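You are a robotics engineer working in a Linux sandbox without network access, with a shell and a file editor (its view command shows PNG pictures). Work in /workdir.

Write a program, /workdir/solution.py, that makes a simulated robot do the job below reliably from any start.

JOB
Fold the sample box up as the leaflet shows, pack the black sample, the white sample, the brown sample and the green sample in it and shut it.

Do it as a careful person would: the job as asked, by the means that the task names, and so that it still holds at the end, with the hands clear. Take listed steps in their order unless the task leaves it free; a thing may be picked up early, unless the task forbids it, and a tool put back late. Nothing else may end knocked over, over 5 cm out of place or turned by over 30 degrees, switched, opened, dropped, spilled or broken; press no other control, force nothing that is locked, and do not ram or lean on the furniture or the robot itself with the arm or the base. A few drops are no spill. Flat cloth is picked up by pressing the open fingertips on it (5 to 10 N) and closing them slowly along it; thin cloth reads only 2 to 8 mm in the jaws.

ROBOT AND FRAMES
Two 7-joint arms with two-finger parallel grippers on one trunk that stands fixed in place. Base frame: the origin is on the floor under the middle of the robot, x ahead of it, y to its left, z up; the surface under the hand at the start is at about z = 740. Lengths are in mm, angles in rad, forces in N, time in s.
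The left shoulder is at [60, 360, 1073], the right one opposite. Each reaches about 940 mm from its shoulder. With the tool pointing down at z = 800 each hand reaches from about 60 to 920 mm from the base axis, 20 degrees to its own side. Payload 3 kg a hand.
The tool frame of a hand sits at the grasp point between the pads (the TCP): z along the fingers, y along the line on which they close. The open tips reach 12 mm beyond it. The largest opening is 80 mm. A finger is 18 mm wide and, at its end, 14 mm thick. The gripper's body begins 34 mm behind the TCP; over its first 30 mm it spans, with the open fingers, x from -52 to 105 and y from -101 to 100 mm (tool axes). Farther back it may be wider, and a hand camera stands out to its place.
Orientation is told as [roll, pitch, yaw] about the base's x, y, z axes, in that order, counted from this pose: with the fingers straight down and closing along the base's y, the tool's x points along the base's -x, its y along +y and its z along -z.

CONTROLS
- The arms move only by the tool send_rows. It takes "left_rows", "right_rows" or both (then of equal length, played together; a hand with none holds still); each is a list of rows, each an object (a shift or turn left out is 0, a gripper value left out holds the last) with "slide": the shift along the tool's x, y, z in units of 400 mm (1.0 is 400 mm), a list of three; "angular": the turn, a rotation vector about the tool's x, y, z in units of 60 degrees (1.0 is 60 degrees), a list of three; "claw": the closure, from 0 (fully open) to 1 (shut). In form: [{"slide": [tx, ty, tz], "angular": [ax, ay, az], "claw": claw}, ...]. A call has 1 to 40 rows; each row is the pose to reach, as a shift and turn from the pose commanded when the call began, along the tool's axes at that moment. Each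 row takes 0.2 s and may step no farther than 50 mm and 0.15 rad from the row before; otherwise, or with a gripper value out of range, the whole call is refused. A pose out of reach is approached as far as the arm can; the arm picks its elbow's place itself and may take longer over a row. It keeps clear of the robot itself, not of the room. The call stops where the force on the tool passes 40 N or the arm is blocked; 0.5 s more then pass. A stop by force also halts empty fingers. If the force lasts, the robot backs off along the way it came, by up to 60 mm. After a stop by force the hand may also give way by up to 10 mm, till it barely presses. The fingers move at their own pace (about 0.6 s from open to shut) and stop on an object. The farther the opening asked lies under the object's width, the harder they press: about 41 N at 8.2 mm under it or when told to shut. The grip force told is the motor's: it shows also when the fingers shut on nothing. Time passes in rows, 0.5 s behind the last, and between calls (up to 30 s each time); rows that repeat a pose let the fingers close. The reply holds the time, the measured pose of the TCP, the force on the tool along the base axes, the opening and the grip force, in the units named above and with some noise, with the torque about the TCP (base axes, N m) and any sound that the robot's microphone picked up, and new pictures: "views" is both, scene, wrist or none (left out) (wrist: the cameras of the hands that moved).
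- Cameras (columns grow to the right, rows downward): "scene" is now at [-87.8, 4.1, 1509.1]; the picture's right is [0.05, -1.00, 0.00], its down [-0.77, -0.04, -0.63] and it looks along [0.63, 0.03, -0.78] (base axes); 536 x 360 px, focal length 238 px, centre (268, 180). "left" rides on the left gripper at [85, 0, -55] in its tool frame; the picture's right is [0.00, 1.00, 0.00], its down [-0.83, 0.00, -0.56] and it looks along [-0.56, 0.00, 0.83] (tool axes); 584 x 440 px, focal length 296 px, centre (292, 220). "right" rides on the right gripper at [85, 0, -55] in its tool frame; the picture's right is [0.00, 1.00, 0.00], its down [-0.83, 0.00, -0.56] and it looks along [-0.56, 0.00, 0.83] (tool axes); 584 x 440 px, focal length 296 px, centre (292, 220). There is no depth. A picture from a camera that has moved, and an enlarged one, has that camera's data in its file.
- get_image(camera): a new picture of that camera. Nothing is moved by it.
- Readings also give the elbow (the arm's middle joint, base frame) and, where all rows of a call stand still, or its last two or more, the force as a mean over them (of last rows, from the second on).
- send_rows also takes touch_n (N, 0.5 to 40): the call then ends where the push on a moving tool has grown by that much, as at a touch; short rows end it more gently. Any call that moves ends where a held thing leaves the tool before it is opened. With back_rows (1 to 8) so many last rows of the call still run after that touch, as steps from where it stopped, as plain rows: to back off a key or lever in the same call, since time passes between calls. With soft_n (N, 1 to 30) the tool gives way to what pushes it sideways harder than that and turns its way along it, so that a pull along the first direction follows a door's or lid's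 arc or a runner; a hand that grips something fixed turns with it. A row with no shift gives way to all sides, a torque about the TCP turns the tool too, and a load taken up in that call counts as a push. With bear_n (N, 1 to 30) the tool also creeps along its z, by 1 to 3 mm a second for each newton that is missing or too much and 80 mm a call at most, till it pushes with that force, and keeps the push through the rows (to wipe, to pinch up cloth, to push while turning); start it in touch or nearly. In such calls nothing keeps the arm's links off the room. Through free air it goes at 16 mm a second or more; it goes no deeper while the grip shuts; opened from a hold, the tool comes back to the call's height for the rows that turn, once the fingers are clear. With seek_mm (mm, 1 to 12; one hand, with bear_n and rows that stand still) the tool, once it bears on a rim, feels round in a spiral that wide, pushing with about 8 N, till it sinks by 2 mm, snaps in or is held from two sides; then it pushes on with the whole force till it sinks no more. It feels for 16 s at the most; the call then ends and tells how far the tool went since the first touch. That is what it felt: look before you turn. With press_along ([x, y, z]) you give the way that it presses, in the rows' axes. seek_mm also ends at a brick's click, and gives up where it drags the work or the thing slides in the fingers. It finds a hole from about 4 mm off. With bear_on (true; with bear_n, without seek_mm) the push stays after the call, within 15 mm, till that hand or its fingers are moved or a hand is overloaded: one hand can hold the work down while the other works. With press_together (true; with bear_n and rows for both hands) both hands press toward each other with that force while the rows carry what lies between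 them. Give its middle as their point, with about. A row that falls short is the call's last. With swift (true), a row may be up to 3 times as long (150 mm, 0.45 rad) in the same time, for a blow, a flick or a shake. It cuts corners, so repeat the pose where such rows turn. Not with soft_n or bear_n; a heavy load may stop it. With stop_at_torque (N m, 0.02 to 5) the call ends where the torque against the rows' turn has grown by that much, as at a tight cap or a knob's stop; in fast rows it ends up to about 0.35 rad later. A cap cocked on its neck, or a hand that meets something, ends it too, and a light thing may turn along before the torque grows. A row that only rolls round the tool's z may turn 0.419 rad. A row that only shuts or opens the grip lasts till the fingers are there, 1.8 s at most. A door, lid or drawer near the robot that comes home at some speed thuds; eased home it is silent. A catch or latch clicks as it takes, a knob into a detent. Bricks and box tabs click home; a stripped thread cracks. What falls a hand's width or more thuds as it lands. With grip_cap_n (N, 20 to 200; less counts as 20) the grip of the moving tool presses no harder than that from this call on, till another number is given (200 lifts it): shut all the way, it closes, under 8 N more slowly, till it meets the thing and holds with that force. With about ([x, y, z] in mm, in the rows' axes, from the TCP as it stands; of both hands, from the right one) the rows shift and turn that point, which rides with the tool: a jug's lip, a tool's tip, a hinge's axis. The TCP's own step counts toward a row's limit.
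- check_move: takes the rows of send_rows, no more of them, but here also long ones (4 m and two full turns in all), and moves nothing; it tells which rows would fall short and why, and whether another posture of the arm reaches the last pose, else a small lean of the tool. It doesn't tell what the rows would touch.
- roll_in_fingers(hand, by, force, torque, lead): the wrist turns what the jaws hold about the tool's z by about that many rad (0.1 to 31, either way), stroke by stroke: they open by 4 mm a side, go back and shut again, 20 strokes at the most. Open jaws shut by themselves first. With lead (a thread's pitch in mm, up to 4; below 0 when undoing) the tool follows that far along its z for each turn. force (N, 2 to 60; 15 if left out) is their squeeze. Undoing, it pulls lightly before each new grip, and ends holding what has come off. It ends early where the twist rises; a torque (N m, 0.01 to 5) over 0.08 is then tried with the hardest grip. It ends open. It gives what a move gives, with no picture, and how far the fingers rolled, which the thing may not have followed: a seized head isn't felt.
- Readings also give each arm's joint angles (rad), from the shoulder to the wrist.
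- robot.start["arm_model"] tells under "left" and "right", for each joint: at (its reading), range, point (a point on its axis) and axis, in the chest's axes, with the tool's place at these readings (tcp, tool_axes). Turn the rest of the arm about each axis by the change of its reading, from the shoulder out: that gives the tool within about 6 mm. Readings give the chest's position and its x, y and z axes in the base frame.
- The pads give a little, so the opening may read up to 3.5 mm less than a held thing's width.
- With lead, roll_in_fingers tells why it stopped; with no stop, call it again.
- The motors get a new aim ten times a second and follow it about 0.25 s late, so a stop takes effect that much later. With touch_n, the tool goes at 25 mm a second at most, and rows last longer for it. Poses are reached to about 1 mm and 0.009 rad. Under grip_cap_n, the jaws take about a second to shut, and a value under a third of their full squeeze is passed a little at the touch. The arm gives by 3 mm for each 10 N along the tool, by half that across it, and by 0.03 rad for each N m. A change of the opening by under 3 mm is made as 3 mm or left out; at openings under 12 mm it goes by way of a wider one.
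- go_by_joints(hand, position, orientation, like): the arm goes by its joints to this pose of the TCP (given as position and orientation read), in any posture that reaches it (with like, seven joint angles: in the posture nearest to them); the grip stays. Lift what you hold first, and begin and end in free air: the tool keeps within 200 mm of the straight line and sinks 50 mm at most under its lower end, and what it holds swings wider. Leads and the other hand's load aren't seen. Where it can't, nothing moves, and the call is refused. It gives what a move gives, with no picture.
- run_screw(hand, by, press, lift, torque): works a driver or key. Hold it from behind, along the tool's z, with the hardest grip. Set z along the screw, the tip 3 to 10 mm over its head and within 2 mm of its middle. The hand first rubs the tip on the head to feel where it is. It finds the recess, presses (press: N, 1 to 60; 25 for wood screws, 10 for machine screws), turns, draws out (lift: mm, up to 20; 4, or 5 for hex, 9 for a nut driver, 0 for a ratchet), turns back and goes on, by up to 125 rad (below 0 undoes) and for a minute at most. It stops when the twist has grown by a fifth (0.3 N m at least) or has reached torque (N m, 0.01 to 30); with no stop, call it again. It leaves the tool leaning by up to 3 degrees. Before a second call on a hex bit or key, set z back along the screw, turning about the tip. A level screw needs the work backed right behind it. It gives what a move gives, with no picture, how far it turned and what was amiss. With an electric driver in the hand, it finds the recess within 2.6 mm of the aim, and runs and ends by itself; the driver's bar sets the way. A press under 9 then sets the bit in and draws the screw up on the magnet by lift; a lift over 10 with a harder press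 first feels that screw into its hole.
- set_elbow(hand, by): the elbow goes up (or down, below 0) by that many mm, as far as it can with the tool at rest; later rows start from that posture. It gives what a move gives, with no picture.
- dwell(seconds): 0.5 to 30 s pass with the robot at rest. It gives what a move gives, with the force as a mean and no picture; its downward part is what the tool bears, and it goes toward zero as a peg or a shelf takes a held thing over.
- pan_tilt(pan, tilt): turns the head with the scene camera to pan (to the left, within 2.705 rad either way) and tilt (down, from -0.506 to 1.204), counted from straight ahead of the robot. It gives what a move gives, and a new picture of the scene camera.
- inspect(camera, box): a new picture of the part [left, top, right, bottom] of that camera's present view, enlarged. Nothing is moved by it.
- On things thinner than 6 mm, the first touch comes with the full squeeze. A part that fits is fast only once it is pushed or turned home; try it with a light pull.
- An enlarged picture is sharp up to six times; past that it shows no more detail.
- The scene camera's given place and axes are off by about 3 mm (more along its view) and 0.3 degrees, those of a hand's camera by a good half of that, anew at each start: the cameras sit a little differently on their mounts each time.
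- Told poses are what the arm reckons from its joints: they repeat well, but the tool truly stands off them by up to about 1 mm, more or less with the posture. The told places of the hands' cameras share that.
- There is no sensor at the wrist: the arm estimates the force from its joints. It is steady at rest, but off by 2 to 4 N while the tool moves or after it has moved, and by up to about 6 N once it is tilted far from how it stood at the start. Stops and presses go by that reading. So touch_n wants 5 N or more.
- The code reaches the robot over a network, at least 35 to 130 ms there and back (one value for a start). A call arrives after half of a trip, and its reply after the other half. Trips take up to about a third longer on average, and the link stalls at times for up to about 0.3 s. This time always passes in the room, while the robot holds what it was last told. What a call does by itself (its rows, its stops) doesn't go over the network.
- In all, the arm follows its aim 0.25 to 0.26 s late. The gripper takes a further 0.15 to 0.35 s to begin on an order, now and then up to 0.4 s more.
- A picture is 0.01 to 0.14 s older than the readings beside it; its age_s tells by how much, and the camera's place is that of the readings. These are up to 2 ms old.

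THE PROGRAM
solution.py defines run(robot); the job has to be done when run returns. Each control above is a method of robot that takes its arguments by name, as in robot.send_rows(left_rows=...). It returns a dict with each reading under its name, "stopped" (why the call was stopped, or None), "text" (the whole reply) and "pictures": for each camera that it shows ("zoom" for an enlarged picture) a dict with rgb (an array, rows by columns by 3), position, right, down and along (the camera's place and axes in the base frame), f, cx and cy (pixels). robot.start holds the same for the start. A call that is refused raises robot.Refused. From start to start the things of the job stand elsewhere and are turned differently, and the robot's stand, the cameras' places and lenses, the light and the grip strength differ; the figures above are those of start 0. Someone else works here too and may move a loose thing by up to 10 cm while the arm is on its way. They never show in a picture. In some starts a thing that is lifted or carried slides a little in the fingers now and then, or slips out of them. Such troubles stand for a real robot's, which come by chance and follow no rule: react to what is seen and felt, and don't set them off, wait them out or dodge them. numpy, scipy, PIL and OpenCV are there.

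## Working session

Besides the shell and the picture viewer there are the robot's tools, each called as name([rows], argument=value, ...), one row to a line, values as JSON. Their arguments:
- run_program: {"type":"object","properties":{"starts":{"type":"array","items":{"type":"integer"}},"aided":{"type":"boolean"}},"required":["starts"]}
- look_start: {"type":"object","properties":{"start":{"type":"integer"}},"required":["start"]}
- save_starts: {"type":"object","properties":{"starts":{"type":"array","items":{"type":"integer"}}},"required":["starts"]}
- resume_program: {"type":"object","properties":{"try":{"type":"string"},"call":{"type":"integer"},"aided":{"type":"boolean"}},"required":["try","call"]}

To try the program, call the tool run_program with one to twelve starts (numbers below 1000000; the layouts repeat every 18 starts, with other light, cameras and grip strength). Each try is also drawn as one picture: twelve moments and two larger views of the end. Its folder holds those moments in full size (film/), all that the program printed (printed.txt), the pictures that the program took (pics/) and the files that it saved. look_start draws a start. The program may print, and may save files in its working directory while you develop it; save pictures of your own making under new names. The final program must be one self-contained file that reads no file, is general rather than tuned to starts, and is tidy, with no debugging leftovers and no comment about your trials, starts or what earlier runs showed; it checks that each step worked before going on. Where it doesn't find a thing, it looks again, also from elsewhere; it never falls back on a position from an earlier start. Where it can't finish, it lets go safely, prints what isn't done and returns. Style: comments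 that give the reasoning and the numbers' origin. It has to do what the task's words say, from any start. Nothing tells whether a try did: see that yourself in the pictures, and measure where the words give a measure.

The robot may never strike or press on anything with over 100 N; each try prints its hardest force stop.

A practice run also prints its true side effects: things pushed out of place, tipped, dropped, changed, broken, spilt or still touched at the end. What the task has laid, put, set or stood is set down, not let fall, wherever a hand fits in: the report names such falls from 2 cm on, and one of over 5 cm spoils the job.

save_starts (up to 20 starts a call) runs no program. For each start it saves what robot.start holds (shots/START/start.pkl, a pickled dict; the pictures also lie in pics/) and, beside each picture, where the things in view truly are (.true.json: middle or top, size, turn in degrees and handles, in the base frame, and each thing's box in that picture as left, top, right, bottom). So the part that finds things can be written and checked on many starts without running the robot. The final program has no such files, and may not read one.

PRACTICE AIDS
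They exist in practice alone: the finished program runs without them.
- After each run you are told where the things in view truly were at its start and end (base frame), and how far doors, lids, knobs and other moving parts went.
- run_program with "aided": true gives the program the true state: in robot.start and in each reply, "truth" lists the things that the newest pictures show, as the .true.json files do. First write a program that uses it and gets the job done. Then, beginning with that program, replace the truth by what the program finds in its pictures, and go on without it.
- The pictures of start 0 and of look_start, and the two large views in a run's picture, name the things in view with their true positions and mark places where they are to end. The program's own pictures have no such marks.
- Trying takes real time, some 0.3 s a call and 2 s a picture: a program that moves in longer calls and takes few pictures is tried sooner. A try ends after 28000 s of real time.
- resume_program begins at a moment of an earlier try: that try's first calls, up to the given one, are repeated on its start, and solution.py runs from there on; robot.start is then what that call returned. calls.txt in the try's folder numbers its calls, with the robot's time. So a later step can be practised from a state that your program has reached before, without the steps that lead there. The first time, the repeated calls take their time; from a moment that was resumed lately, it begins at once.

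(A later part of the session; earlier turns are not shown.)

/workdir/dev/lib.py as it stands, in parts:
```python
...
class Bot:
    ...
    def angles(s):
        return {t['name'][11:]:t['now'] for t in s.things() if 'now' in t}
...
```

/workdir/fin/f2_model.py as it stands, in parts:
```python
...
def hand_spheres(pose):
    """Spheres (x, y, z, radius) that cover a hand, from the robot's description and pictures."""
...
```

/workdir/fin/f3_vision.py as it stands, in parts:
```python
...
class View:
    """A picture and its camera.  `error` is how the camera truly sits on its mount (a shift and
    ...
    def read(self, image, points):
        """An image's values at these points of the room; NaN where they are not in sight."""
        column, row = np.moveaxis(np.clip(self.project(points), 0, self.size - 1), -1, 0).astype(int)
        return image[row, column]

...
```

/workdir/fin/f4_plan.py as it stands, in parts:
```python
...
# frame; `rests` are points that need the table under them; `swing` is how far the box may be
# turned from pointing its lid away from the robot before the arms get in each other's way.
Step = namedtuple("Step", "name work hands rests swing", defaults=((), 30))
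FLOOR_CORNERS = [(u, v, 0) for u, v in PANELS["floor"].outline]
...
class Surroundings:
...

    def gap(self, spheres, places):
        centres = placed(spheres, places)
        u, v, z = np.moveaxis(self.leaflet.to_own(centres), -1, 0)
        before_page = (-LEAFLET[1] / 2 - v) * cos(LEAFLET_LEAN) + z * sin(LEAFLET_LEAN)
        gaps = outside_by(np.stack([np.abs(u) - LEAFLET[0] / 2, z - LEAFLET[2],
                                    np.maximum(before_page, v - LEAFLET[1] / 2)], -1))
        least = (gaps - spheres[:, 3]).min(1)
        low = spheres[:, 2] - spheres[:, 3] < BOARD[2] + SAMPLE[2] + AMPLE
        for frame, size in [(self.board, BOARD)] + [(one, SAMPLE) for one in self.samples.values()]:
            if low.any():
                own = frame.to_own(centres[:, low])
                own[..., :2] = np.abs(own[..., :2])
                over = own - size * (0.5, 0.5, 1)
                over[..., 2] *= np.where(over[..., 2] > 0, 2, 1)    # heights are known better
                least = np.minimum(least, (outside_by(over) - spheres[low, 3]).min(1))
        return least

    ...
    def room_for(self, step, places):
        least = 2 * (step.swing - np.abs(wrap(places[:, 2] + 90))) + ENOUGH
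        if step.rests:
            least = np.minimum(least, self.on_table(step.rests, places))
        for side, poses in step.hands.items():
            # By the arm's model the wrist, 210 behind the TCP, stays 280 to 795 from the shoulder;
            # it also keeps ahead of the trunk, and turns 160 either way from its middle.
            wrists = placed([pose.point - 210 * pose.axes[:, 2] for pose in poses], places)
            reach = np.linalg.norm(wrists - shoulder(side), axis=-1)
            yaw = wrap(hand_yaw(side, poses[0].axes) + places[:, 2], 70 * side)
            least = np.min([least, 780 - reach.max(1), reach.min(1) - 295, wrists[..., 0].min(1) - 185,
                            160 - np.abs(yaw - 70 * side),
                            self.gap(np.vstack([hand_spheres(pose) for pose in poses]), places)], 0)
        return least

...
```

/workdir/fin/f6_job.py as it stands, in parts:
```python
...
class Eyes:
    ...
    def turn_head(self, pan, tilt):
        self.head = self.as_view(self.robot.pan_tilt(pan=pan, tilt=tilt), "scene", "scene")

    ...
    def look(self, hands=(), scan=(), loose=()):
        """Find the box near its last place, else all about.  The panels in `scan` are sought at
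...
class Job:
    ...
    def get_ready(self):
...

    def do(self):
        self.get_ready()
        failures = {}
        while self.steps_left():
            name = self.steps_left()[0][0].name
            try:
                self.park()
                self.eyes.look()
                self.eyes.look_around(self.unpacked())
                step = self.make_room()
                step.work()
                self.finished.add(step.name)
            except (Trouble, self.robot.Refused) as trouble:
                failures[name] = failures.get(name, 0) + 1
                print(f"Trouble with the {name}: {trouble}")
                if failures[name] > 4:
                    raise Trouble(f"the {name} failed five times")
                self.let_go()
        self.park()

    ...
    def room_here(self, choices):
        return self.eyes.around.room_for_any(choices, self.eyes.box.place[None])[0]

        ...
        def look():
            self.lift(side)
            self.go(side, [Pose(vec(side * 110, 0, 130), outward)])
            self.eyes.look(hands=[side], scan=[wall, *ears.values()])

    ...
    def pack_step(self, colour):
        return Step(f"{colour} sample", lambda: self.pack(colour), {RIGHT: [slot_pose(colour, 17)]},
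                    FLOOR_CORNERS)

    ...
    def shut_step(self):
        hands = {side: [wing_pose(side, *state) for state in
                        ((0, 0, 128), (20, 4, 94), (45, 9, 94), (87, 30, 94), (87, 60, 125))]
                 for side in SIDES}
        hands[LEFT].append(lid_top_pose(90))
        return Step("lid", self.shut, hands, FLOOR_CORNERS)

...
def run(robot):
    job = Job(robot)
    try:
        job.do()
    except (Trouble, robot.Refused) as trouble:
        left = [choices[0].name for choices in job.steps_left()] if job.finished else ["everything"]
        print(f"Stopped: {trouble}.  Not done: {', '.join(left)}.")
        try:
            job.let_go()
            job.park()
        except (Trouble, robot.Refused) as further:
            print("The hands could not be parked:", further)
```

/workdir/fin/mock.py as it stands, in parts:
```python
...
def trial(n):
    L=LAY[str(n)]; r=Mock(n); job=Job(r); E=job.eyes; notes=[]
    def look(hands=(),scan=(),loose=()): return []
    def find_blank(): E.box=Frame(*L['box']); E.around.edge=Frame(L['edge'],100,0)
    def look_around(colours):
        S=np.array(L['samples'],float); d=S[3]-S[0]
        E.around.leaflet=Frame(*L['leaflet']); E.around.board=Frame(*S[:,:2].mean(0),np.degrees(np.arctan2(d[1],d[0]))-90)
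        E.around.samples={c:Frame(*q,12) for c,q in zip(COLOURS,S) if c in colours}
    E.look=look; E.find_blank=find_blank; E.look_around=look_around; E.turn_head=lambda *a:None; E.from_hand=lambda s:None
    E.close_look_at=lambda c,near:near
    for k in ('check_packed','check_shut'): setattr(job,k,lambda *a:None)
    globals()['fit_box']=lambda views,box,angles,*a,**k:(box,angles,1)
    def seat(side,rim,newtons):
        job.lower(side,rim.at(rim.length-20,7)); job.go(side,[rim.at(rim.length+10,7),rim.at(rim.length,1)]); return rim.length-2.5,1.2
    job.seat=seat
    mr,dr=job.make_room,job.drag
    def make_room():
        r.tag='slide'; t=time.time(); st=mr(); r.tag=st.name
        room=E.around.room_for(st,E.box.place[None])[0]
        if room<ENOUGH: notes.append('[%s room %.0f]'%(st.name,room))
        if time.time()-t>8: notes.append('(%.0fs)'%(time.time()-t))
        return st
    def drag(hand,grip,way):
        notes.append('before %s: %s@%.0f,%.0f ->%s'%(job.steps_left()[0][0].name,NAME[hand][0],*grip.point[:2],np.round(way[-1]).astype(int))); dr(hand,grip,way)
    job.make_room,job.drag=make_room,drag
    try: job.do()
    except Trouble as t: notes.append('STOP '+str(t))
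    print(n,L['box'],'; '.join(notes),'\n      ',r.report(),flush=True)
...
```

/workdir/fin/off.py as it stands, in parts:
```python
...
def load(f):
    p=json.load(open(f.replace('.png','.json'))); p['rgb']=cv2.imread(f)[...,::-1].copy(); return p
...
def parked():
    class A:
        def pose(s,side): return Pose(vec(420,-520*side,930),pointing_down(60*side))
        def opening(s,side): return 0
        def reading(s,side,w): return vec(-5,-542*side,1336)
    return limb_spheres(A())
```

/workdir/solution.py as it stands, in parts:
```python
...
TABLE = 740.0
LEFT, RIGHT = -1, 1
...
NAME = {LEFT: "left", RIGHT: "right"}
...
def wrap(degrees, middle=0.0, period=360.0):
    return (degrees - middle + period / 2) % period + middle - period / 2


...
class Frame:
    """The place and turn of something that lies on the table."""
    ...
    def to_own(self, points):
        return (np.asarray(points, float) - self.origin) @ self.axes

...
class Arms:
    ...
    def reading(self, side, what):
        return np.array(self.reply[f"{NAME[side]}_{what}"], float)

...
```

```bash
cd /workdir/fin; python3 - <<'E'
s=open('f4_plan.py').read()
s=s.replace('''# turned from pointing its lid away from the robot before the arms get in each other's way.
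Step = namedtuple("Step", "name work hands rests swing", defaults=((), 30))''','''# turned from pointing its lid away from the robot before the arms get in each other's way;
# `packed` are the samples that are out of the way by then.
Step = namedtuple("Step", "name work hands rests swing packed", defaults=((), 30, ()))''')
s=s.replace("def gap(self, spheres, places):","def gap(self, spheres, places, packed=()):")
s=s.replace('''        for frame, size in [(self.board, BOARD)] + [(one, SAMPLE) for one in self.samples.values()]:
''','''        samples = [(one, SAMPLE) for colour, one in self.samples.items() if colour not in packed]
        for frame, size in [(self.board, BOARD)] + samples:
''')
s=s.replace('''            least = np.min([least, 780 - reach.max(1), reach.min(1) - 295, wrists[..., 0].min(1) - 185,
                            160 - np.abs(yaw - 70 * side),
                            self.gap(np.vstack([hand_spheres(pose) for pose in poses]), places)], 0)
''','''            spheres = np.vstack([hand_spheres(pose) for pose in poses])
            least = np.min([least, 780 - reach.max(1), reach.min(1) - 295, wrists[..., 0].min(1) - 185,
                            160 - np.abs(yaw - 70 * side), self.gap(spheres, places, step.packed)], 0)
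''')
open('f4_plan.py','w').write(s)
s=open('f6_job.py').read()
s=s.replace('''                    FLOOR_CORNERS)''','''                    FLOOR_CORNERS, packed=COLOURS[:COLOURS.index(colour) + 1])''')
s=s.replace('return Step("lid", self.shut, hands, FLOOR_CORNERS)','return Step("lid", self.shut, hands, FLOOR_CORNERS, packed=COLOURS)')
s=s.replace('''    def do(self):
        self.get_ready()
        failures''','''    def do(self):
        failures''').replace('''        job.do()
''','''        job.get_ready()
        job.do()
''')
open('f6_job.py','w').write(s)
s=open('mock.py').read().replace("try: job.do()","try: job.get_ready(); job.do()"); open('mock.py','w').write(s)
E
cat > tail.py <<'E'


# ======================================================= development harness
import pickle, base64, time, traceback, json
LOG=open('log.txt','w',buffering=1)
def f0(a,n=0): return '('+','.join(f'{float(x):.{n}f}' for x in np.ravel(a))+')'
def L(*a): print(*a,file=LOG)
class Proxy:
    def __init__(s,r,n0=0):
        s.r=r; s.start=r.start; s.Refused=r.Refused; s.n=n0; s.truth={}; s.job=None; s.t=0; s.maxf=0
    def __getattr__(s,name):
        def call(**k):
            try: rep=getattr(s.r,name)(**k)
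            except s.r.Refused as e:
                L('  REFUSED',name,str(e)[:300]); raise
            s.n+=1; s.t=rep.get('t',s.t)
            T=rep.get('truth'); T=T.get('things') if isinstance(T,dict) else T
            if T and name in('inspect','get_image','pan_tilt'):
                for t in T:
                    if t['name']!='sample': s.truth[t['name']]=t
                s.samples=[t for t in T if t['name']=='sample']
            if name in('send_rows','dwell','go_by_joints','set_elbow'):
                o={a:b for a,b in k.items() if not a.endswith('_rows') and a not in('like','position','orientation')}
                hs=[h for h in('left','right') if h+'_rows' in k or name!='send_rows']
                B=s.job.eyes.box if s.job else None
                d=' '.join('%s%s F%s w%.1f'%(h[0].upper(),f0(B.to_own(rep[h+'_position']) if B else rep[h+'_position'],1),f0(np.array(rep[h+'_ft_force'])@B.axes if B else rep[h+'_ft_force']),rep[h+'_gripper_width']) for h in hs)
                n=len(k.get('left_rows') or k.get('right_rows') or [])
                extra=[l for l in rep['text'].splitlines() if l.startswith('heard') or 'reach' in l or 'short' in l]
                L('  #%d %.0f'%(s.n,s.t),name[:5],n or '',o or '',d,('STOP '+rep['stopped'][:110]) if rep['stopped'] else '',' '.join(extra)[:200])
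            return rep
        return call
TN={n:'sample box '+n.replace('wing','lid wing').replace('flap','lid flap') for n in PANELS}
def short(n): return ''.join(w[0] for w in n.split()) if ' ' in n else n
def instrument(job,P):
    E=job.eyes; look=E.look; g=globals(); fit=g['fit_box']; last={}
    def fit2(*a,**k):
        r=fit(*a,**k); last.setdefault('s',[]).append(r[2]); return r
    g['fit_box']=fit2
    def cmp():
        t=P.truth.get('sample box'); s=''
        if t: s='err '+f0(np.r_[E.box.place[:2]-t['centre'][:2],wrap(E.box.yaw-t['yaw'])],1)
        A=[]
        for n in PANELS:
            tr=P.truth.get(TN[n],{}).get('now')
            if abs(E.angles[n])>3 or (tr and abs(tr)>3): A.append('%s %.0f'%(short(n),E.angles[n])+('/%.0f'%tr if tr is not None else ''))
        return f0(E.box.place,1)+' '+s+' '+', '.join(A)
    def look2(*a,**k):
        last['s']=[]; t=time.process_time()
        try: return look(*a,**k)
        finally: L(' LOOK #%d'%P.n,'share',f0(last['s'][1::2],2),cmp(),'cpu %.1f'%(time.process_time()-t))
    E.look=look2
    la=E.look_around
    def la2(c):
        t=time.process_time(); la(c); A=E.around; lf=P.truth.get('box leaflet')
        d=[min((np.hypot(*(v.place[:2]-q['centre'][:2])) for q in getattr(P,'samples',[])),default=-1) for v in A.samples.values()]
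        L(' AROUND leaflet',f0(A.leaflet.place),f0(np.r_[lf['centre'][:2],lf['yaw']]) if lf else '','board',f0(A.board.place),'edge',f0(A.edge.place),'samples',' '.join(k[:2]+f0(v.place) for k,v in A.samples.items()),f0(d),'cpu %.1f'%(time.process_time()-t))
    E.look_around=la2
    cal=job.calibrate
    def cal2():
        last['s']=[]; r=cal(); L(' CALIB',r,f0(last['s'][-1:],2),cmp(),{k:f0(v,2) for k,v in E.errors.items()}); return r
    job.calibrate=cal2
    mr=job.make_room
    def mr2():
        save(job,P); st=mr(); L('STEP #%d t=%.0f'%(P.n,P.t),st.name,[NAME[h] for h in st.hands],'room %.0f'%job.room_here([st]),'elbows',f0(job.arms.reading(LEFT,'elbow')),f0(job.arms.reading(RIGHT,'elbow')))
        if st.name==UNTIL: raise SystemExit
        return st
    job.make_room=mr2
    dr=job.drag
    def dr2(hand,grip,way):
        L('DRAG #%d'%P.n,NAME[hand],f0(grip.point),f0(way[0]),'->',f0(way[-1])); dr(hand,grip,way)
    job.drag=dr2
    pr=print
    def print2(*a,**k):
        if 'file' not in k: pr('PRINT #%d'%P.n,*a,file=LOG)
        pr(*a,**k)
    g['print']=print2
def fr(f): return None if f is None else (*f.place,f.origin[2]-TABLE)
def save(job,P):
    E=job.eyes; A=E.around
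    d=dict(box=fr(E.box),angles=E.angles,errors={k:list(v) for k,v in E.errors.items()},wood=list(E.wood),edge=fr(A.edge),leaflet=fr(A.leaflet),board=fr(A.board),samples={k:fr(v) for k,v in A.samples.items()},finished=sorted(job.finished),elbows={k:list(v) for k,v in job.elbows.items()},head=P.head,n=P.n)
    json.dump(d,open('state_%d.json'%P.n,'w'),default=float)
def restore(job,d):
    E=job.eyes; A=E.around
    E.box=Frame(*d['box']); E.angles=d['angles']; E.wood=np.array(d['wood']); job.finished=set(d['finished'])
    for k,v in d['errors'].items(): E.errors[k][:]=v
    A.edge,A.leaflet,A.board=(Frame(*d[k]) for k in('edge','leaflet','board')); A.samples={k:Frame(*v) for k,v in d['samples'].items()}
    job.elbows={int(k):np.array(v) for k,v in d['elbows'].items()}
    E.turn_head(*d['head'])
def run(robot):
    P=Proxy(robot,STATE['n'] if STATE else 0); job=Job(P); P.job=job; instrument(job,P); t0=time.time()
    th=job.eyes.turn_head
    def th2(*a): P.head=a; th(*a)
    job.eyes.turn_head=th2
    try:
        if STATE: restore(job,STATE)
        else: job.get_ready()
        CUSTOM(job,P)
    except SystemExit: pass
    except Exception:
        L(traceback.format_exc()); print(traceback.format_exc()[-400:])
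    L('END #%d t=%.0f real=%.0f'%(P.n,P.t,time.time()-t0),sorted(job.finished))
def CUSTOM(job,P): job.do()
E
cat > mk.py <<'E'
#!/usr/bin/env python3
# mk.py [final] [until=name] [state=path] [extra=file]
import sys,os,json
o=dict(a.split('=',1) if '=' in a else (a,1) for a in sys.argv[1:])
src=''.join(open('/workdir/fin/'+f).read() for f in sorted(os.listdir('/workdir/fin')) if f[0]=='f' and f[1].isdigit() and f.endswith('.py'))
if 'final' not in o:
    src+=open('/workdir/fin/tail.py').read()+'UNTIL=%r\nSTATE=%r\n'%(o.get('until'),json.load(open(o['state'])) if 'state' in o else None)
    if 'extra' in o: src+=open(o['extra']).read()
compile(src,'s','exec'); open('/workdir/solution.py','w').write(src); print(len(src.splitlines()),'lines')
E
chmod +x mk.py; export OMP_NUM_THREADS=1; python3 t6.py 0 7; ./mk.py until="right ears"
```

```text
0 [507.0, 115.0, 32.0] l=r-15; right side: r@-104,10 ->[ 517  115 -106] n33 r5; r=r-15; flap: l@-104,10 ->[ 407  165 -112] n15 r5; f=r336; black sample: l@-104,10 ->[447  25 -88] n17 r14 8s
7 [602.0, 211.0, -92.0] r=r-45; l=l-15; right ears: l@-104,10 ->[ 612  201 -110] n6 r21; flap: l@-104,10 ->[ 442  271 -110] n20 r7; f=l336; black sample: l@-104,10 ->[502 161 -86] n14 r7; white sample: l@-104,10 ->[ 512  171 -104] n7 r5 10s
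1697 lines
```

run_program(starts=[0,11,8], aided=true)

```text
start 0: the program ran to its end; ended at 208 s after 95 calls; force stops 0; side effects: none; picture: runs/059_start0/film.png
truly, at the start (base frame, mm): sample box middle [507.0, 115.0, 741.0], turned 32.0 degrees; sample middle [674.0, -132.0, 762.0], turned 96.0 degrees; sample box inside top [506.0, 116.0, 743.0], turned 32.0 degrees; sample middle [596.0, -136.0, 762.0], turned 89.0 degrees; sample middle [518.0, -140.0, 762.0], turned 91.0 degrees; sample middle [440.0, -144.0, 762.0], turned 98.0 degrees; sample box right side middle [611.0, 180.0, 741.0], turned to 0.0 degrees (shut 90.0, open 0.0); sample box right back ear middle [557.0, 267.0, 741.0], turned to 0.0 degrees (shut 90.0, open 0.0); sample box right front ear middle [667.0, 90.0, 741.0], turned to -0.0 degrees (shut 90.0, open 0.0); box leaflet middle [832.0, 432.0, 873.0], turned -99.0 degrees; sample box right lid wing middle [495.0, 348.0, 741.0], turned to 0.0 degrees (shut 90.0, open 0.0); sample box back wall middle [452.0, 202.0, 741.0], turned to -0.0 degrees (shut 90.0, open 0.0); sample box front wall middle [561.0, 27.0, 741.0], turned to -0.0 degrees (shut 90.0, open 0.0); sample box wall top middle [574.0, 6.0, 741.0], turned to -0.0 degrees (shut 90.0, open 0.0); sample box lid middle [400.0, 286.0, 741.0], turned to -0.0 degrees (shut 90.0, open 0.0); sample box inner wall middle [587.0, -15.0, 741.0], turned to -0.0 degrees (shut 90.0, open 0.0)
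truly, at the end (base frame, mm): sample box middle [510.0, 103.0, 742.0], turned -101.0 degrees; sample middle [674.0, -132.0, 762.0], turned 96.0 degrees; sample box inside top [512.0, 103.0, 743.0], turned -101.0 degrees; sample middle [596.0, -136.0, 762.0], turned 89.0 degrees; sample middle [518.0, -140.0, 762.0], turned 91.0 degrees; sample middle [440.0, -144.0, 762.0], turned 98.0 degrees; sample box left front ear middle [426.0, 228.0, 763.0], turned to -7.5 degrees (shut 90.0, open 0.0); sample box left side middle [529.0, 205.0, 763.0], turned to 85.0 degrees (shut 90.0, open 0.0)
truly, parts that move: sample box right side turns from 90 (shut) to 0 (open) degrees: 0 at the start, 0 to 143.2 on the way, 85 at the end; sample box right back ear turns from 90 (shut) to 0 (open) degrees: 0 at the start, -20.3 to 0.1 on the way, -7.8 at the end; sample box right front ear turns from 90 (shut) to 0 (open) degrees: -0 at the start, -20.3 to -0 on the way, -7.8 at the end; sample box right lid wing turns from 90 (shut) to 0 (open) degrees: 0 at the start, 0 to 0 on the way, 0 at the end; sample box back wall turns from 90 (shut) to 0 (open) degrees: -0 at the start, -0.1 to 0.1 on the way, -0 at the end; sample box front wall turns from 90 (shut) to 0 (open) degrees: -0 at the start, -0 to -0 on the way, 0 at the end; sample box wall top turns from 90 (shut) to 0 (open) degrees: -0 at the start, -0 to -0 on the way, 0 at the end; sample box lid turns from 90 (shut) to 0 (open) degrees: -0 at the start, -0 to -0 on the way, 0 at the end

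start 11: the program ran to its end; ended at 217 s after 102 calls; force stops 0; side effects: none; picture: runs/059_start11/film.png
truly, at the start (base frame, mm): sample box middle [594.0, 144.0, 741.0], turned -67.0 degrees; sample middle [674.0, -75.0, 762.0], turned 98.0 degrees; sample box inside top [596.0, 145.0, 743.0], turned -67.0 degrees; sample middle [596.0, -82.0, 762.0], turned 91.0 degrees; sample middle [518.0, -88.0, 762.0], turned 93.0 degrees; sample middle [440.0, -95.0, 762.0], turned 100.0 degrees; sample box front wall middle [499.0, 103.0, 741.0], turned to -0.0 degrees (shut 90.0, open 0.0); sample box left front ear middle [449.0, 216.0, 741.0], turned to -0.0 degrees (shut 90.0, open 0.0); sample box wall top middle [476.0, 93.0, 741.0], turned to -0.0 degrees (shut 90.0, open 0.0); sample box inner wall middle [454.0, 84.0, 741.0], turned to 0.0 degrees (shut 90.0, open 0.0); sample box left side middle [546.0, 257.0, 741.0], turned to 0.0 degrees (shut 90.0, open 0.0); sample box right front ear middle [546.0, -11.0, 741.0], turned to -0.0 degrees (shut 90.0, open 0.0); sample box back wall middle [689.0, 184.0, 741.0], turned to -0.0 degrees (shut 90.0, open 0.0); sample box left back ear middle [640.0, 297.0, 741.0], turned to 0.0 degrees (shut 90.0, open 0.0); sample box right side middle [642.0, 31.0, 741.0], turned to 0.0 degrees (shut 90.0, open 0.0); sample board middle [557.0, -85.0, 746.0], turned 95.0 degrees
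truly, at the end (base frame, mm): sample box middle [575.0, 177.0, 742.0], turned -97.0 degrees; sample middle [674.0, -75.0, 762.0], turned 98.0 degrees; sample box inside top [577.0, 177.0, 743.0], turned -97.0 degrees; sample middle [596.0, -82.0, 762.0], turned 91.0 degrees; sample middle [518.0, -88.0, 762.0], turned 93.0 degrees; sample middle [440.0, -95.0, 762.0], turned 100.0 degrees; sample box left front ear middle [484.0, 297.0, 763.0], turned to -9.0 degrees (shut 90.0, open 0.0); sample box left side middle [588.0, 280.0, 763.0], turned to 85.4 degrees (shut 90.0, open 0.0); sample box inner wall middle [424.0, 196.0, 742.0], turned to -0.0 degrees (shut 90.0, open 0.0); sample box wall top middle [448.0, 193.0, 742.0], turned to 0.0 degrees (shut 90.0, open 0.0); sample box front wall middle [473.0, 190.0, 742.0], turned to 0.0 degrees (shut 90.0, open 0.0); sample box left back ear middle [690.0, 271.0, 763.0], turned to -9.1 degrees (shut 90.0, open 0.0)
truly, parts that move: sample box front wall turns from 90 (shut) to 0 (open) degrees: -0 at the start, -0 to -0 on the way, 0 at the end; sample box left front ear turns from 90 (shut) to 0 (open) degrees: -0 at the start, -22 to -0 on the way, -9 at the end; sample box wall top turns from 90 (shut) to 0 (open) degrees: -0 at the start, -0 to -0 on the way, 0 at the end; sample box inner wall turns from 90 (shut) to 0 (open) degrees: 0 at the start, 0 to 0 on the way, -0 at the end; sample box left side turns from 90 (shut) to 0 (open) degrees: 0 at the start, 0 to 143.8 on the way, 85.4 at the end; sample box right front ear turns from 90 (shut) to 0 (open) degrees: -0 at the start, -73.6 to -0 on the way, -41.5 at the end; sample box back wall turns from 90 (shut) to 0 (open) degrees: -0 at the start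, -0 to -0 on the way, -0 at the end; sample box left back ear turns from 90 (shut) to 0 (open) degrees: 0 at the start, -22 to 0 on the way, -9.1 at the end

start 8: the program ran to its end; ended at 181 s after 91 calls; force stops 0; side effects: none; picture: runs/059_start8/film.png
truly, at the start (base frame, mm): sample box middle [525.0, 168.0, 741.0], turned -84.0 degrees; sample middle [606.0, -26.0, 762.0], turned 102.0 degrees; sample box inside top [527.0, 168.0, 743.0], turned -84.0 degrees; sample middle [529.0, -39.0, 762.0], turned 95.0 degrees; sample middle [452.0, -51.0, 762.0], turned 97.0 degrees; sample middle [374.0, -63.0, 762.0], turned 104.0 degrees; sample board middle [490.0, -45.0, 746.0], turned 99.0 degrees; sample box left side middle [512.0, 290.0, 741.0], turned to 0.0 degrees (shut 90.0, open 0.0); sample box left back ear middle [614.0, 301.0, 741.0], turned to 0.0 degrees (shut 90.0, open 0.0); sample box right side middle [538.0, 45.0, 741.0], turned to 0.0 degrees (shut 90.0, open 0.0); sample box right back ear middle [640.0, 57.0, 741.0], turned to 0.0 degrees (shut 90.0, open 0.0); sample box left front ear middle [407.0, 279.0, 741.0], turned to -0.0 degrees (shut 90.0, open 0.0); sample box back wall middle [628.0, 179.0, 741.0], turned to -0.0 degrees (shut 90.0, open 0.0); sample box left lid wing middle [716.0, 302.0, 741.0], turned to 0.0 degrees (shut 90.0, open 0.0); sample box right front ear middle [433.0, 34.0, 741.0], turned to -0.0 degrees (shut 90.0, open 0.0); sample box front wall middle [422.0, 157.0, 741.0], turned to -0.0 degrees (shut 90.0, open 0.0)
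truly, at the end (base frame, mm): sample box middle [458.0, 291.0, 742.0], turned -114.0 degrees; sample middle [606.0, -26.0, 762.0], turned 102.0 degrees; sample box inside top [460.0, 291.0, 743.0], turned -114.0 degrees; sample middle [529.0, -39.0, 762.0], turned 95.0 degrees; sample middle [452.0, -51.0, 762.0], turned 97.0 degrees; sample middle [374.0, -63.0, 762.0], turned 104.0 degrees; sample box left front ear middle [405.0, 432.0, 763.0], turned to -8.0 degrees (shut 90.0, open 0.0); sample box left side middle [500.0, 386.0, 763.0], turned to 85.0 degrees (shut 90.0, open 0.0); sample box inner wall middle [319.0, 353.0, 742.0], turned to 0.0 degrees (shut 90.0, open 0.0); sample box wall top middle [341.0, 343.0, 742.0], turned to 0.0 degrees (shut 90.0, open 0.0); sample box front wall middle [364.0, 333.0, 742.0], turned to 0.0 degrees (shut 90.0, open 0.0); box leaflet middle [710.0, 597.0, 873.0], turned -75.0 degrees; sample box left back ear middle [595.0, 348.0, 763.0], turned to -8.0 degrees (shut 90.0, open 0.0); sample box right front ear middle [320.0, 239.0, 763.0], turned to -0.9 degrees (shut 90.0, open 0.0); sample box back wall middle [553.0, 250.0, 742.0], turned to -0.0 degrees (shut 90.0, open 0.0); sample box right side middle [416.0, 196.0, 763.0], turned to 83.8 degrees (shut 90.0, open 0.0)
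truly, parts that move: sample box left side turns from 90 (shut) to 0 (open) degrees: 0 at the start, 0 to 143.3 on the way, 85 at the end; sample box left back ear turns from 90 (shut) to 0 (open) degrees: 0 at the start, -20.5 to 0 on the way, -8 at the end; sample box right side turns from 90 (shut) to 0 (open) degrees: 0 at the start, 0 to 141.1 on the way, 83.8 at the end; sample box right back ear turns from 90 (shut) to 0 (open) degrees: 0 at the start, -14 to 0.2 on the way, -0.9 at the end; sample box left front ear turns from 90 (shut) to 0 (open) degrees: -0 at the start, -20.5 to -0 on the way, -8 at the end; sample box back wall turns from 90 (shut) to 0 (open) degrees: -0 at the start, -0 to -0 on the way, -0 at the end; sample box left lid wing turns from 90 (shut) to 0 (open) degrees: 0 at the start, 0 to 0 on the way, 0 at the end; sample box right front ear turns from 90 (shut) to 0 (open) degrees: -0 at the start, -14.1 to -0 on the way, -0.9 at the end
```

```bash
cd /workdir/runs; for s in 0 11 8; do echo == $s; grep -v '^  #' 059_start$s/log.txt | cut -c1-330; done; grep '^  #' 059_start11/log.txt | sed -n 8,70p | cut -c1-170
```

```text
== 0
 LOOK #6 share (0.99) (504.7,116.6,31.5) err (-2.3,1.6,-0.5)  cpu 0.1
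 AROUND leaflet (834,430,-98)  board (544,-132,92) edge (326,143,8) samples wh(591,-133,88) br(500,-135,92) gr(433,-139,97) (5,19,9) cpu 1.4
 LOOK #19 share (0.99) (504.5,116.6,31.5) err (-2.5,1.6,-0.5)  cpu 0.1
 CALIB True (1.00) (506.1,113.5,31.9) err (-0.9,-1.5,-0.1)  {'scene': '(2.31,1.18,-1.59,0.13,0.06,-0.37)', 'left': '(-0.03,1.72,0.98,-0.02,-0.10,0.19)', 'right': '(-0.07,-0.85,-2.57,-0.04,-0.11,-0.07)'}
 LOOK #20 share (0.99) (505.9,113.3,31.9) err (-1.1,-1.7,-0.1)  cpu 0.1
 AROUND leaflet (834,428,-98)  board (549,-136,96) edge (326,143,8) samples wh(594,-132,90) br(502,-139,90) gr(433,-143,98) (4,16,7) cpu 0.9
STEP #21 t=43 left side ['right', 'left'] room 56 elbows (-25,536,1335) (-14,-512,1352)
 LOOK #25 share (0.91) (506.2,113.5,32.0) err (-0.8,-1.5,-0.0)  cpu 0.2
 LOOK #45 share (0.84) (508.1,112.5,31.9) err (-0.9,-1.5,-0.1) ls 85/85, lfe 0/-8, lbe 0/-8 cpu 0.4
 LOOK #50 share (0.85) (507.2,112.8,31.9) err (-0.8,-1.2,-0.1) ls 85/85, lfe 0/-8, lbe 0/-8 cpu 0.1
 AROUND leaflet (834,428,-98)  board (549,-136,94) edge (326,143,8) samples bl(668,-131,96) wh(595,-139,90) br(502,-139,90) gr(437,-144,99) (6,3,16,3) cpu 0.5
DRAG #51 right (-104,10,32) (507,113,32) -> (507,103,-100)
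 LOOK #54 share (0.84) (507.0,112.7,31.9) err (-1.0,-1.3,-0.1) ls 85/85, lfe 0/-8, lbe 0/-8 cpu 0.1
 LOOK #64 share (0.95) (510.0,103.1,-100.1) err (-0.0,-0.9,-0.1) ls 85/85, lfe 0/-8, lbe 0/-8 cpu 0.1
STEP #64 t=148 right side ['right', 'left'] room 26 elbows (-24,530,1339) (-25,-534,1336)
 LOOK #68 share (0.90) (509.7,103.2,-100.1) err (-0.3,-0.8,-0.1) ls 85/85, lfe 0/-8, lbe 0/-8 cpu 0.2
 LOOK #89 share (0.81) (510.5,102.3,-100.8) err (-0.5,-1.7,0.2) ls 85/85, lfe 0/-8, lbe 0/-8, rs 80/85, rfe 0/-8, rbe 0/-8 cpu 0.4
 LOOK #94 share (0.84) (510.1,102.0,-100.4) err (0.1,-1.0,0.6) ls 85/85, lfe 0/-8, lbe 0/-8, rs 80/85, rfe 0/-8, rbe 0/-8 cpu 0.1
 AROUND leaflet (834,428,-98)  board (549,-140,92) edge (326,143,8) samples wh(595,-139,89) br(502,-139,90) gr(433,-144,99) (3,17,7) cpu 0.8
STEP #95 t=208 right ears ['right', 'left'] room 49 elbows (-24,533,1337) (-24,-535,1335)
END #95 t=208 real=215 ['left side', 'right side']
== 11
 LOOK #6 share (0.99) (589.5,141.7,-67.0) err (-4.5,-2.3,0.0)  cpu 0.1
 AROUND leaflet (848,580,-92)  board (552,-88,94) edge (337,91,-2) samples wh(589,-86,89) br(499,-89,91) gr(433,-96,100) (8,19,7) cpu 1.5
 LOOK #20 share (0.99) (589.4,141.9,-67.0) err (-4.6,-2.1,0.0)  cpu 0.1
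 CALIB True (0.98) (592.9,144.1,-66.9) err (-1.1,0.1,0.1)  {'scene': '(-1.52,0.10,0.59,0.17,0.00,-0.06)', 'left': '(-0.41,-2.04,-4.82,-0.06,0.13,0.01)', 'right': '(-0.15,1.34,2.09,0.02,0.16,0.14)'}
 LOOK #21 share (0.99) (593.0,143.8,-67.0) err (-1.0,-0.2,0.0)  cpu 0.1
 AROUND leaflet (850,584,-91)  board (552,-84,94) edge (337,91,-2) samples wh(596,-82,92) br(503,-88,94) gr(432,-94,103) (0,15,8) cpu 0.9
STEP #22 t=46 left side ['left', 'right'] room 41 elbows (-25,534,1336) (-25,-534,1336)
 LOOK #26 share (0.98) (593.2,143.7,-67.1) err (-0.8,-0.3,-0.1)  cpu 0.2
 LOOK #47 share (0.85) (596.0,144.8,-67.1) err (-1.0,-0.2,-0.1) ls 83/85, lfe 0/-9, lbe 0/-9 cpu 0.4
 LOOK #51 share (0.93) (593.8,144.3,-66.9) err (-1.2,0.3,0.1) ls 83/85, lfe 0/-9, lbe 0/-9 cpu 0.1
 AROUND leaflet (850,584,-91)  board (548,-80,96) edge (337,91,-2) samples wh(595,-83,90) br(502,-88,274) gr(438,-93,100) (2,16,3) cpu 0.8
DRAG #52 left (-105,10,32) (594,144,-67) -> (574,174,-97)
 LOOK #55 share (0.90) (593.7,144.1,-66.9) err (-1.3,0.1,0.1) ls 83/85, lfe 0/-9, lbe 0/-9 cpu 0.1
 LOOK #64 share (0.96) (573.6,178.0,-97.1) err (-1.4,1.0,-0.1) ls 84/86, lfe 0/-9, lbe 0/-9 cpu 0.1
STEP #64 t=133 right side ['right', 'left'] room 31 elbows (-27,535,1334) (-19,-522,1345)
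 LOOK #68 share (0.89) (573.7,177.2,-97.3) err (-1.3,0.2,-0.3) ls 84/86, lfe 0/-9, lbe 0/-9 cpu 0.2
 LOOK #89 share (0.80) (575.9,177.4,-97.3) err (-1.1,0.4,-0.3) ls 84/85, lfe 0/-9, lbe 0/-9, rs 76/84, rfe 0/-6, rbe 0/-6 cpu 0.4
 LOOK #97 share (0.78) (576.2,177.9,-97.2) err (-0.8,0.9,-0.2) ls 84/85, lfe 0/-9, lbe 0/-9, rs 94/95, rfe 0/-42, rbe 0/-42 cpu 0.4
 LOOK #101 share (0.77) (574.3,177.7,-97.1) err (-0.7,0.7,-0.1) ls 84/85, lfe 0/-9, lbe 0/-9, rs 94/95, rfe 0/-42, rbe 0/-42 cpu 0.1
 AROUND leaflet (850,582,-91)  board (548,-84,96) edge (337,91,-2) samples wh(593,-83,89) br(502,-88,274) gr(438,-93,100) (3,16,3) cpu 0.9
STEP #102 t=216 right ears ['right', 'left'] room 28 elbows (-23,531,1338) (-24,-533,1337)
END #102 t=216 real=216 ['left side', 'right side']
== 8
 LOOK #6 share (1.00) (525.7,165.5,-84.0) err (0.7,-2.5,-0.0)  cpu 0.1
 AROUND leaflet (716,590,-75) (710,597,-75) board (484,-48,100) edge (322,151,9) samples wh(528,-43,90) br(450,-54,94) gr(369,-65,108) (4,3,6) cpu 1.4
 LOOK #19 share (1.00) (525.9,165.5,-84.0) err (0.9,-2.5,-0.0)  cpu 0.1
 CALIB True (0.96) (526.7,166.6,-84.0) err (1.7,-1.4,-0.0)  {'scene': '(0.04,-1.85,-1.05,-0.06,-0.05,0.02)', 'left': '(0.60,-0.69,0.80,0.05,-0.12,0.19)', 'right': '(-1.67,-3.40,-2.43,-0.03,0.12,-0.15)'}
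 LOOK #20 share (1.00) (526.7,166.6,-84.0) err (1.7,-1.4,-0.0)  cpu 0.1
 AROUND leaflet (716,594,-75) (710,597,-75) board (484,-48,100) edge (322,151,9) samples bl(602,-27,101) wh(530,-42,97) br(453,-54,98) gr(377,-65,98) (4,4,3,3) cpu 0.5
STEP #21 t=42 left side ['left', 'right'] room 70 elbows (-25,534,1336) (-15,-518,1349)
 LOOK #25 share (0.84) (526.6,166.6,-84.0) err (1.6,-1.4,0.0)  cpu 0.2
 LOOK #44 share (0.87) (528.4,168.0,-83.8) err (1.4,-2.0,0.2) ls 84/85, lfe 0/-8, lbe 0/-8 cpu 0.4
 LOOK #49 share (0.95) (527.4,167.6,-83.8) err (1.4,-1.4,0.2) ls 84/85, lfe 0/-8, lbe 0/-8 cpu 0.1
 AROUND leaflet (716,594,-74) (710,597,-75) board (484,-48,100) edge (322,151,9) samples wh(530,-42,97) br(439,-54,99) gr(377,-65,98) (4,13,3) cpu 0.8
DRAG #50 left (-105,10,32) (527,168,-84) -> (457,288,-114)
 LOOK #53 share (0.94) (527.2,167.6,-83.8) err (1.2,-1.4,0.2) ls 84/85, lfe 0/-8, lbe 0/-8 cpu 0.1
 LOOK #62 share (0.96) (459.0,289.8,-113.8) err (2.0,-1.2,0.2) ls 84/85, lfe 0/-8, lbe 0/-8 cpu 0.1
STEP #62 t=124 right side ['right', 'left'] room 22 elbows (-25,535,1335) (-24,-535,1336)
 LOOK #66 share (0.76) (459.3,290.2,-113.7) err (2.3,-0.8,0.3) ls 84/85, lfe 0/-8, lbe 0/-8 cpu 0.2
 LOOK #85 share (0.77) (460.7,290.1,-114.0) err (1.7,-1.9,0.0) ls 84/85, lfe 0/-8, lbe 0/-8, rs 83/84 cpu 0.4
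 LOOK #90 share (0.89) (460.2,289.9,-113.9) err (2.2,-1.1,0.1) ls 84/85, lfe 0/-8, lbe 0/-8, rs 83/84 cpu 0.1
 AROUND leaflet (718,592,-74) (710,597,-75) board (484,-48,100) edge (322,151,9) samples bl(602,-26,99) wh(530,-42,97) br(440,-53,97) gr(377,-65,98) (4,4,13,3) cpu 0.5
STEP #91 t=180 right ears ['right', 'left'] room 22 elbows (-23,531,1339) (-25,-535,1336)
END #91 t=180 real=176 ['left side', 'right side']
  #14 34 send_ 20  R(-2.4,-2.0,138.2) F(-1,1,-1) w0.0  
  #16 39 send_ 19  R(-1.7,-1.6,138.9) F(-1,1,-0) w0.0  
  #18 43 send_ 18  R(571.9,-449.2,189.4) F(-1,2,-0) w0.0  
  #19 46 go_by  {'hand': 'right'} L(-459.1,-10.8,190.3) F(-1,-1,3) w0.0 R(571.5,-449.2,190.4) F(-2,2,-2) w0.0  
  #23 52 send_ 18  L(-137.5,-15.5,88.8) F(0,0,1) w0.0 R(68.7,19.3,90.6) F(0,-1,-2) w0.0  
  #27 53 send_ 2  R(69.4,19.6,62.9) F(-1,1,-2) w0.0  
  #28 56 send_ 9 {'touch_n': 12} R(69.0,19.9,21.2) F(-1,2,-1) w0.0  
  #29 57 send_ 6  R(69.3,20.0,15.4) F(-2,1,1) w0.0  
  #30 59 send_ 7 {'bear_n': 28, 'bear_on': True} R(68.9,21.2,15.2) F(1,-6,28) w0.0  
  #31 60 send_ 2  L(-138.1,-16.5,61.5) F(-1,0,2) w0.0  
  #32 63 send_ 9 {'touch_n': 12} L(-137.4,-16.1,18.6) F(-2,1,3) w0.0  
  #33 64 send_ 6  L(-137.7,-16.4,14.9) F(-2,0,8) w0.0  
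  #34 66 send_ 6  L(-165.7,-16.3,13.0) F(-1,0,2) w0.0  
  #35 68 send_ 1  L(-163.2,-16.3,12.2) F(-1,-2,3) w0.0  
  #36 69 send_ 1  L(-159.6,-15.9,12.4) F(-1,0,1) w0.0  
  #37 70 send_ 3  L(-157.6,-15.6,12.8) F(-6,-2,3) w0.0  
  #38 71 send_ 2  L(-157.5,-15.6,12.8) F(-8,-2,4) w0.0  
  #39 72 send_ 2  L(-157.4,-15.5,12.8) F(-10,-1,4) w0.0  
  #40 74 send_ 7  L(-148.9,-15.1,37.2) F(-15,-3,5) w0.0  
  #41 76 send_ 6  L(-164.0,-15.7,13.6) F(-1,-0,1) w0.0  
  #42 82 send_ 28  L(-90.9,-14.7,36.0) F(-5,-2,7) w0.0  
  #43 83 send_ 1  L(-88.9,-14.6,34.0) F(-6,-3,11) w0.0  
  #44 94 dwell  {'seconds': 10} L(-88.3,-14.6,33.1) F(-4,-1,8) w0.0 R(68.8,22.9,15.2) F(1,-3,28) w0.0  
  #45 98 send_ 15  L(-116.2,-15.7,100.5) F(2,-1,-0) w0.0  
  #48 100 send_ 4  R(68.7,16.9,20.1) F(-0,-0,-3) w0.0  
  #49 101 send_ 4  R(69.3,16.6,90.0) F(-0,-1,-1) w0.0  
  #50 106 send_ 18  L(-458.2,-18.4,189.4) F(-2,0,2) w0.0 R(572.0,-456.1,189.3) F(-1,0,-1) w0.0  
  #53 114 send_ 15  L(-105.0,9.2,88.8) F(0,-2,0) w30.0  
  #56 115 send_ 2  L(-104.9,8.5,61.2) F(-0,-0,2) w30.0  
  #57 117 send_ 6 {'touch_n': 12} L(-104.9,8.6,31.0) F(-1,0,3) w30.0  
  #58 120 send_ 3 {'grip_cap_n': 20} L(-104.9,8.6,31.0) F(-1,0,3) w2.9  
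  #59 123 send_ 11  L(-121.5,53.2,31.0) F(-2,-1,2) w2.9  
  #60 124 send_ 3 {'grip_cap_n': 200} L(-104.3,8.9,31.0) F(-1,-2,1) w30.0  
  #61 126 send_ 3  L(-104.9,8.8,88.5) F(-1,-1,-1) w30.0  
  #62 129 send_ 11  L(-362.2,-219.2,190.4) F(-0,-1,0) w0.0  
  #63 133 go_by  {'hand': 'left'} L(-361.8,-219.2,190.7) F(-2,-0,2) w0.0 R(749.7,-85.8,189.1) F(-2,-0,-2) w0.0  
  #65 137 send_ 15  L(-70.9,19.8,87.8) F(1,-0,1) w0.0 R(138.0,-14.5,90.5) F(-1,-0,-2) w0.0  
  #69 139 send_ 2  L(-70.8,19.7,59.2) F(-1,-1,2) w0.0  
  #70 141 send_ 9 {'touch_n': 12} L(-71.3,19.8,17.4) F(-1,0,2) w0.0  
  #71 143 send_ 6  L(-71.3,19.9,15.3) F(-2,-4,14) w0.0  
  #72 145 send_ 7 {'bear_n': 28, 'bear_on': True} L(-71.2,20.1,15.2) F(-4,-9,29) w0.0  
  #73 147 send_ 2  R(136.7,-15.5,62.5) F(0,-0,-0) w0.0  
  #74 149 send_ 9 {'touch_n': 12} R(136.9,-14.9,19.1) F(-1,-1,-1) w0.0  
  #75 151 send_ 6  R(136.9,-15.2,15.3) F(-1,-2,2) w0.0  
  #76 153 send_ 6  R(165.7,-14.7,13.5) F(-1,-1,-1) w0.0  
  #77 154 send_ 1  R(162.1,-14.8,13.7) F(-0,-1,-1) w0.0  
  #78 154 send_ 1  R(159.2,-14.8,12.9) F(-1,-1,-1) w0.0  
  #79 156 send_ 3  R(156.9,-14.7,13.2) F(6,-2,-1) w0.0  
  #80 156 send_ 2  R(156.9,-14.6,13.2) F(6,-2,-1) w0.0  
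  #81 158 send_ 2  R(156.7,-14.6,13.2) F(8,-2,-0) w0.0  
  #82 160 send_ 7  R(148.2,-13.9,37.5) F(9,-4,-2) w0.0  
  #83 161 send_ 5  R(162.9,-15.1,15.1) F(-3,-2,0) w0.0  
  #84 167 send_ 28  R(88.8,-14.3,37.7) F(2,-2,8) w0.0  
  #85 168 send_ 1  R(87.4,-14.6,36.2) F(0,-2,12) w0.0  
  #86 179 dwell  {'seconds': 10} L(-71.2,21.7,15.2) F(-3,-3,26) w0.0 R(87.3,-14.3,35.4) F(-1,-1,10) w0.0  
  #87 182 send_ 15  R(115.2,-15.2,102.5) F(-1,-1,-2) w0.0  
  #90 184 send_ 3  R(164.0,-15.1,61.9) F(-0,-1,-2) w0.0  
  #91 187 send_ 10 {'touch_n': 12} R(164.1,-15.2,16.2) F(-1,-3,-2) w0.0  
  #92 193 send_ 29  R(87.1,-14.5,31.8) F(10,-5,13) w0.0  
  #93 194 send_ 1  R(85.1,-15.0,29.1) F(12,-6,15) w0.0  
  #94 205 dwell  {'seconds': 10} L(-70.9,19.9,15.2) F(-4,-0,28) w0.0 R(83.4,-14.3,26.0) F(8,-2,8) w0.0  
  #95 208 send_ 15  R(115.0,-14.9,102.6) F(-2,0,-2) w0.0  
  #98 210 send_ 4  L(-69.9,17.2,25.4) F(-1,0,2) w0.0  
```

View /workdir/runs/059_start11/film.png

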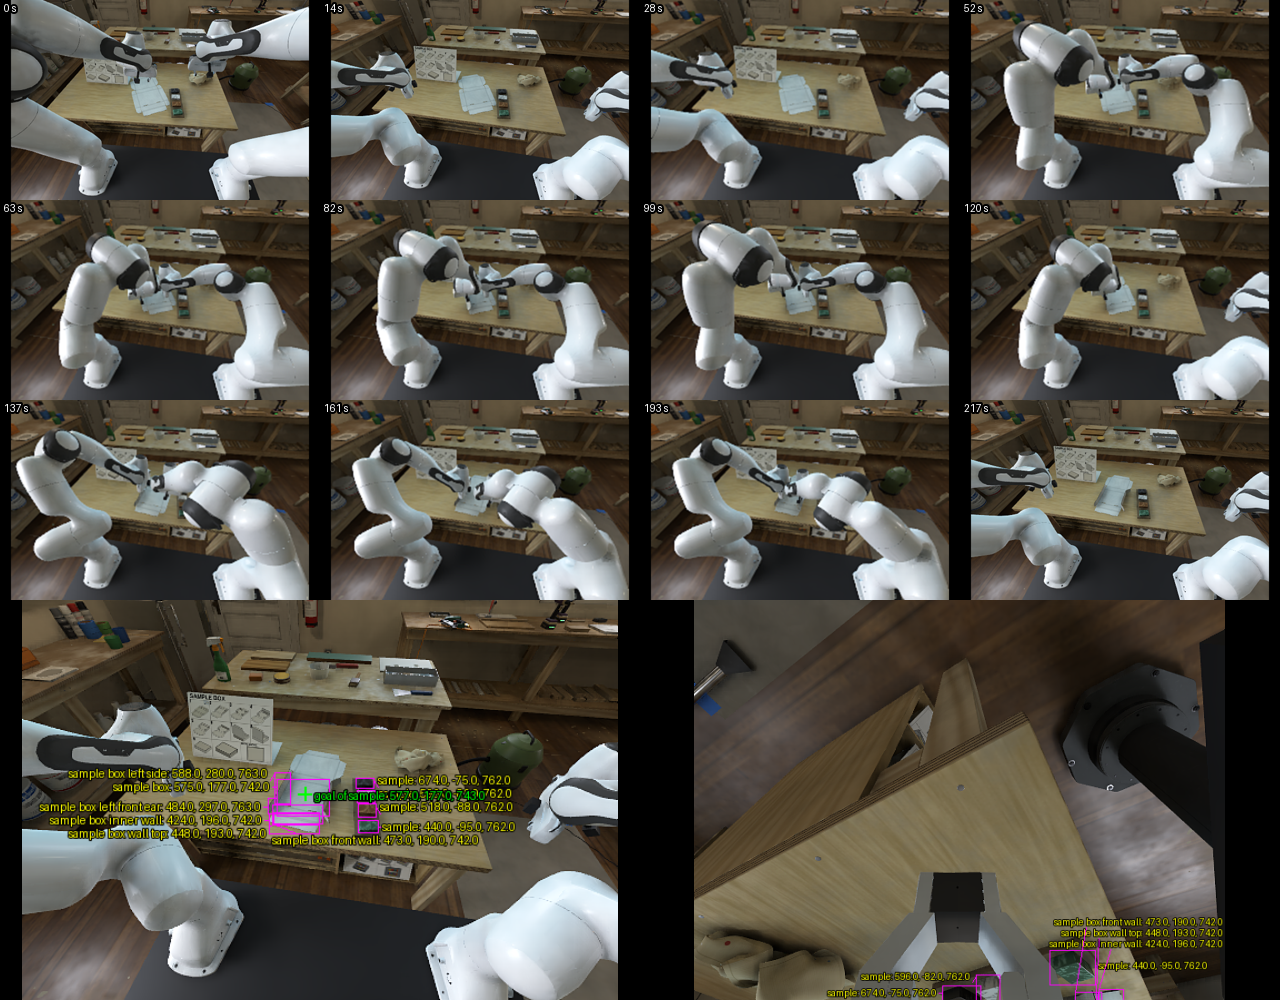

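```bash
cd /workdir/fin; ls ../runs/059_start11/pics/*.png | xargs -n1 basename | tr '\n' ' '; ls ../runs/059_start11; cat >> off.py <<'E'
def state(run,n=None):
    fs=sorted(glob.glob(f'{run}/state_*.json'),key=lambda f:int(f.split('_')[-1][:-5]))
    if n is not None: fs=[f for f in fs if int(f.split('_')[-1][:-5])<=n] or fs[:1]
    return json.load(open(fs[-1]))
def pics(run,a,b=None): return [f for f in sorted(glob.glob(f'{run}/pics/*.png')) if a<=int(os.path.basename(f)[:3])<=(b or a)]
def views(run,a,b=None,d=None,limbs=None):
    d=d or state(run,a); out=[]
    for f in pics(run,a,b):
        c=os.path.basename(f)[4:-4].replace('zoom','scene')
        out.append(View(load(f),c,np.array(d['errors'][c]),parked()[:0] if limbs is None else limbs))
    return out
E
```

```text
000_left.png 000_right.png 000_scene.png 006_scene.png 007_zoom.png 008_zoom.png 009_zoom.png 012_left.png 014_left.png 020_right.png 022_right.png 026_zoom.png 027_zoom.png 028_zoom.png 031_zoom.png 032_left.png 033_right.png 059_zoom.png 060_left.png 066_zoom.png 067_zoom.png 070_zoom.png 071_left.png 082_zoom.png 085_zoom.png 086_right.png 087_left.png 111_zoom.png 112_right.png 121_zoom.png 122_right.png 127_zoom.png 128_zoom.png calls.txt
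film
film.png
log.txt
pics
printed.txt
solution.py
state_102.json
state_22.json
state_52.json
```

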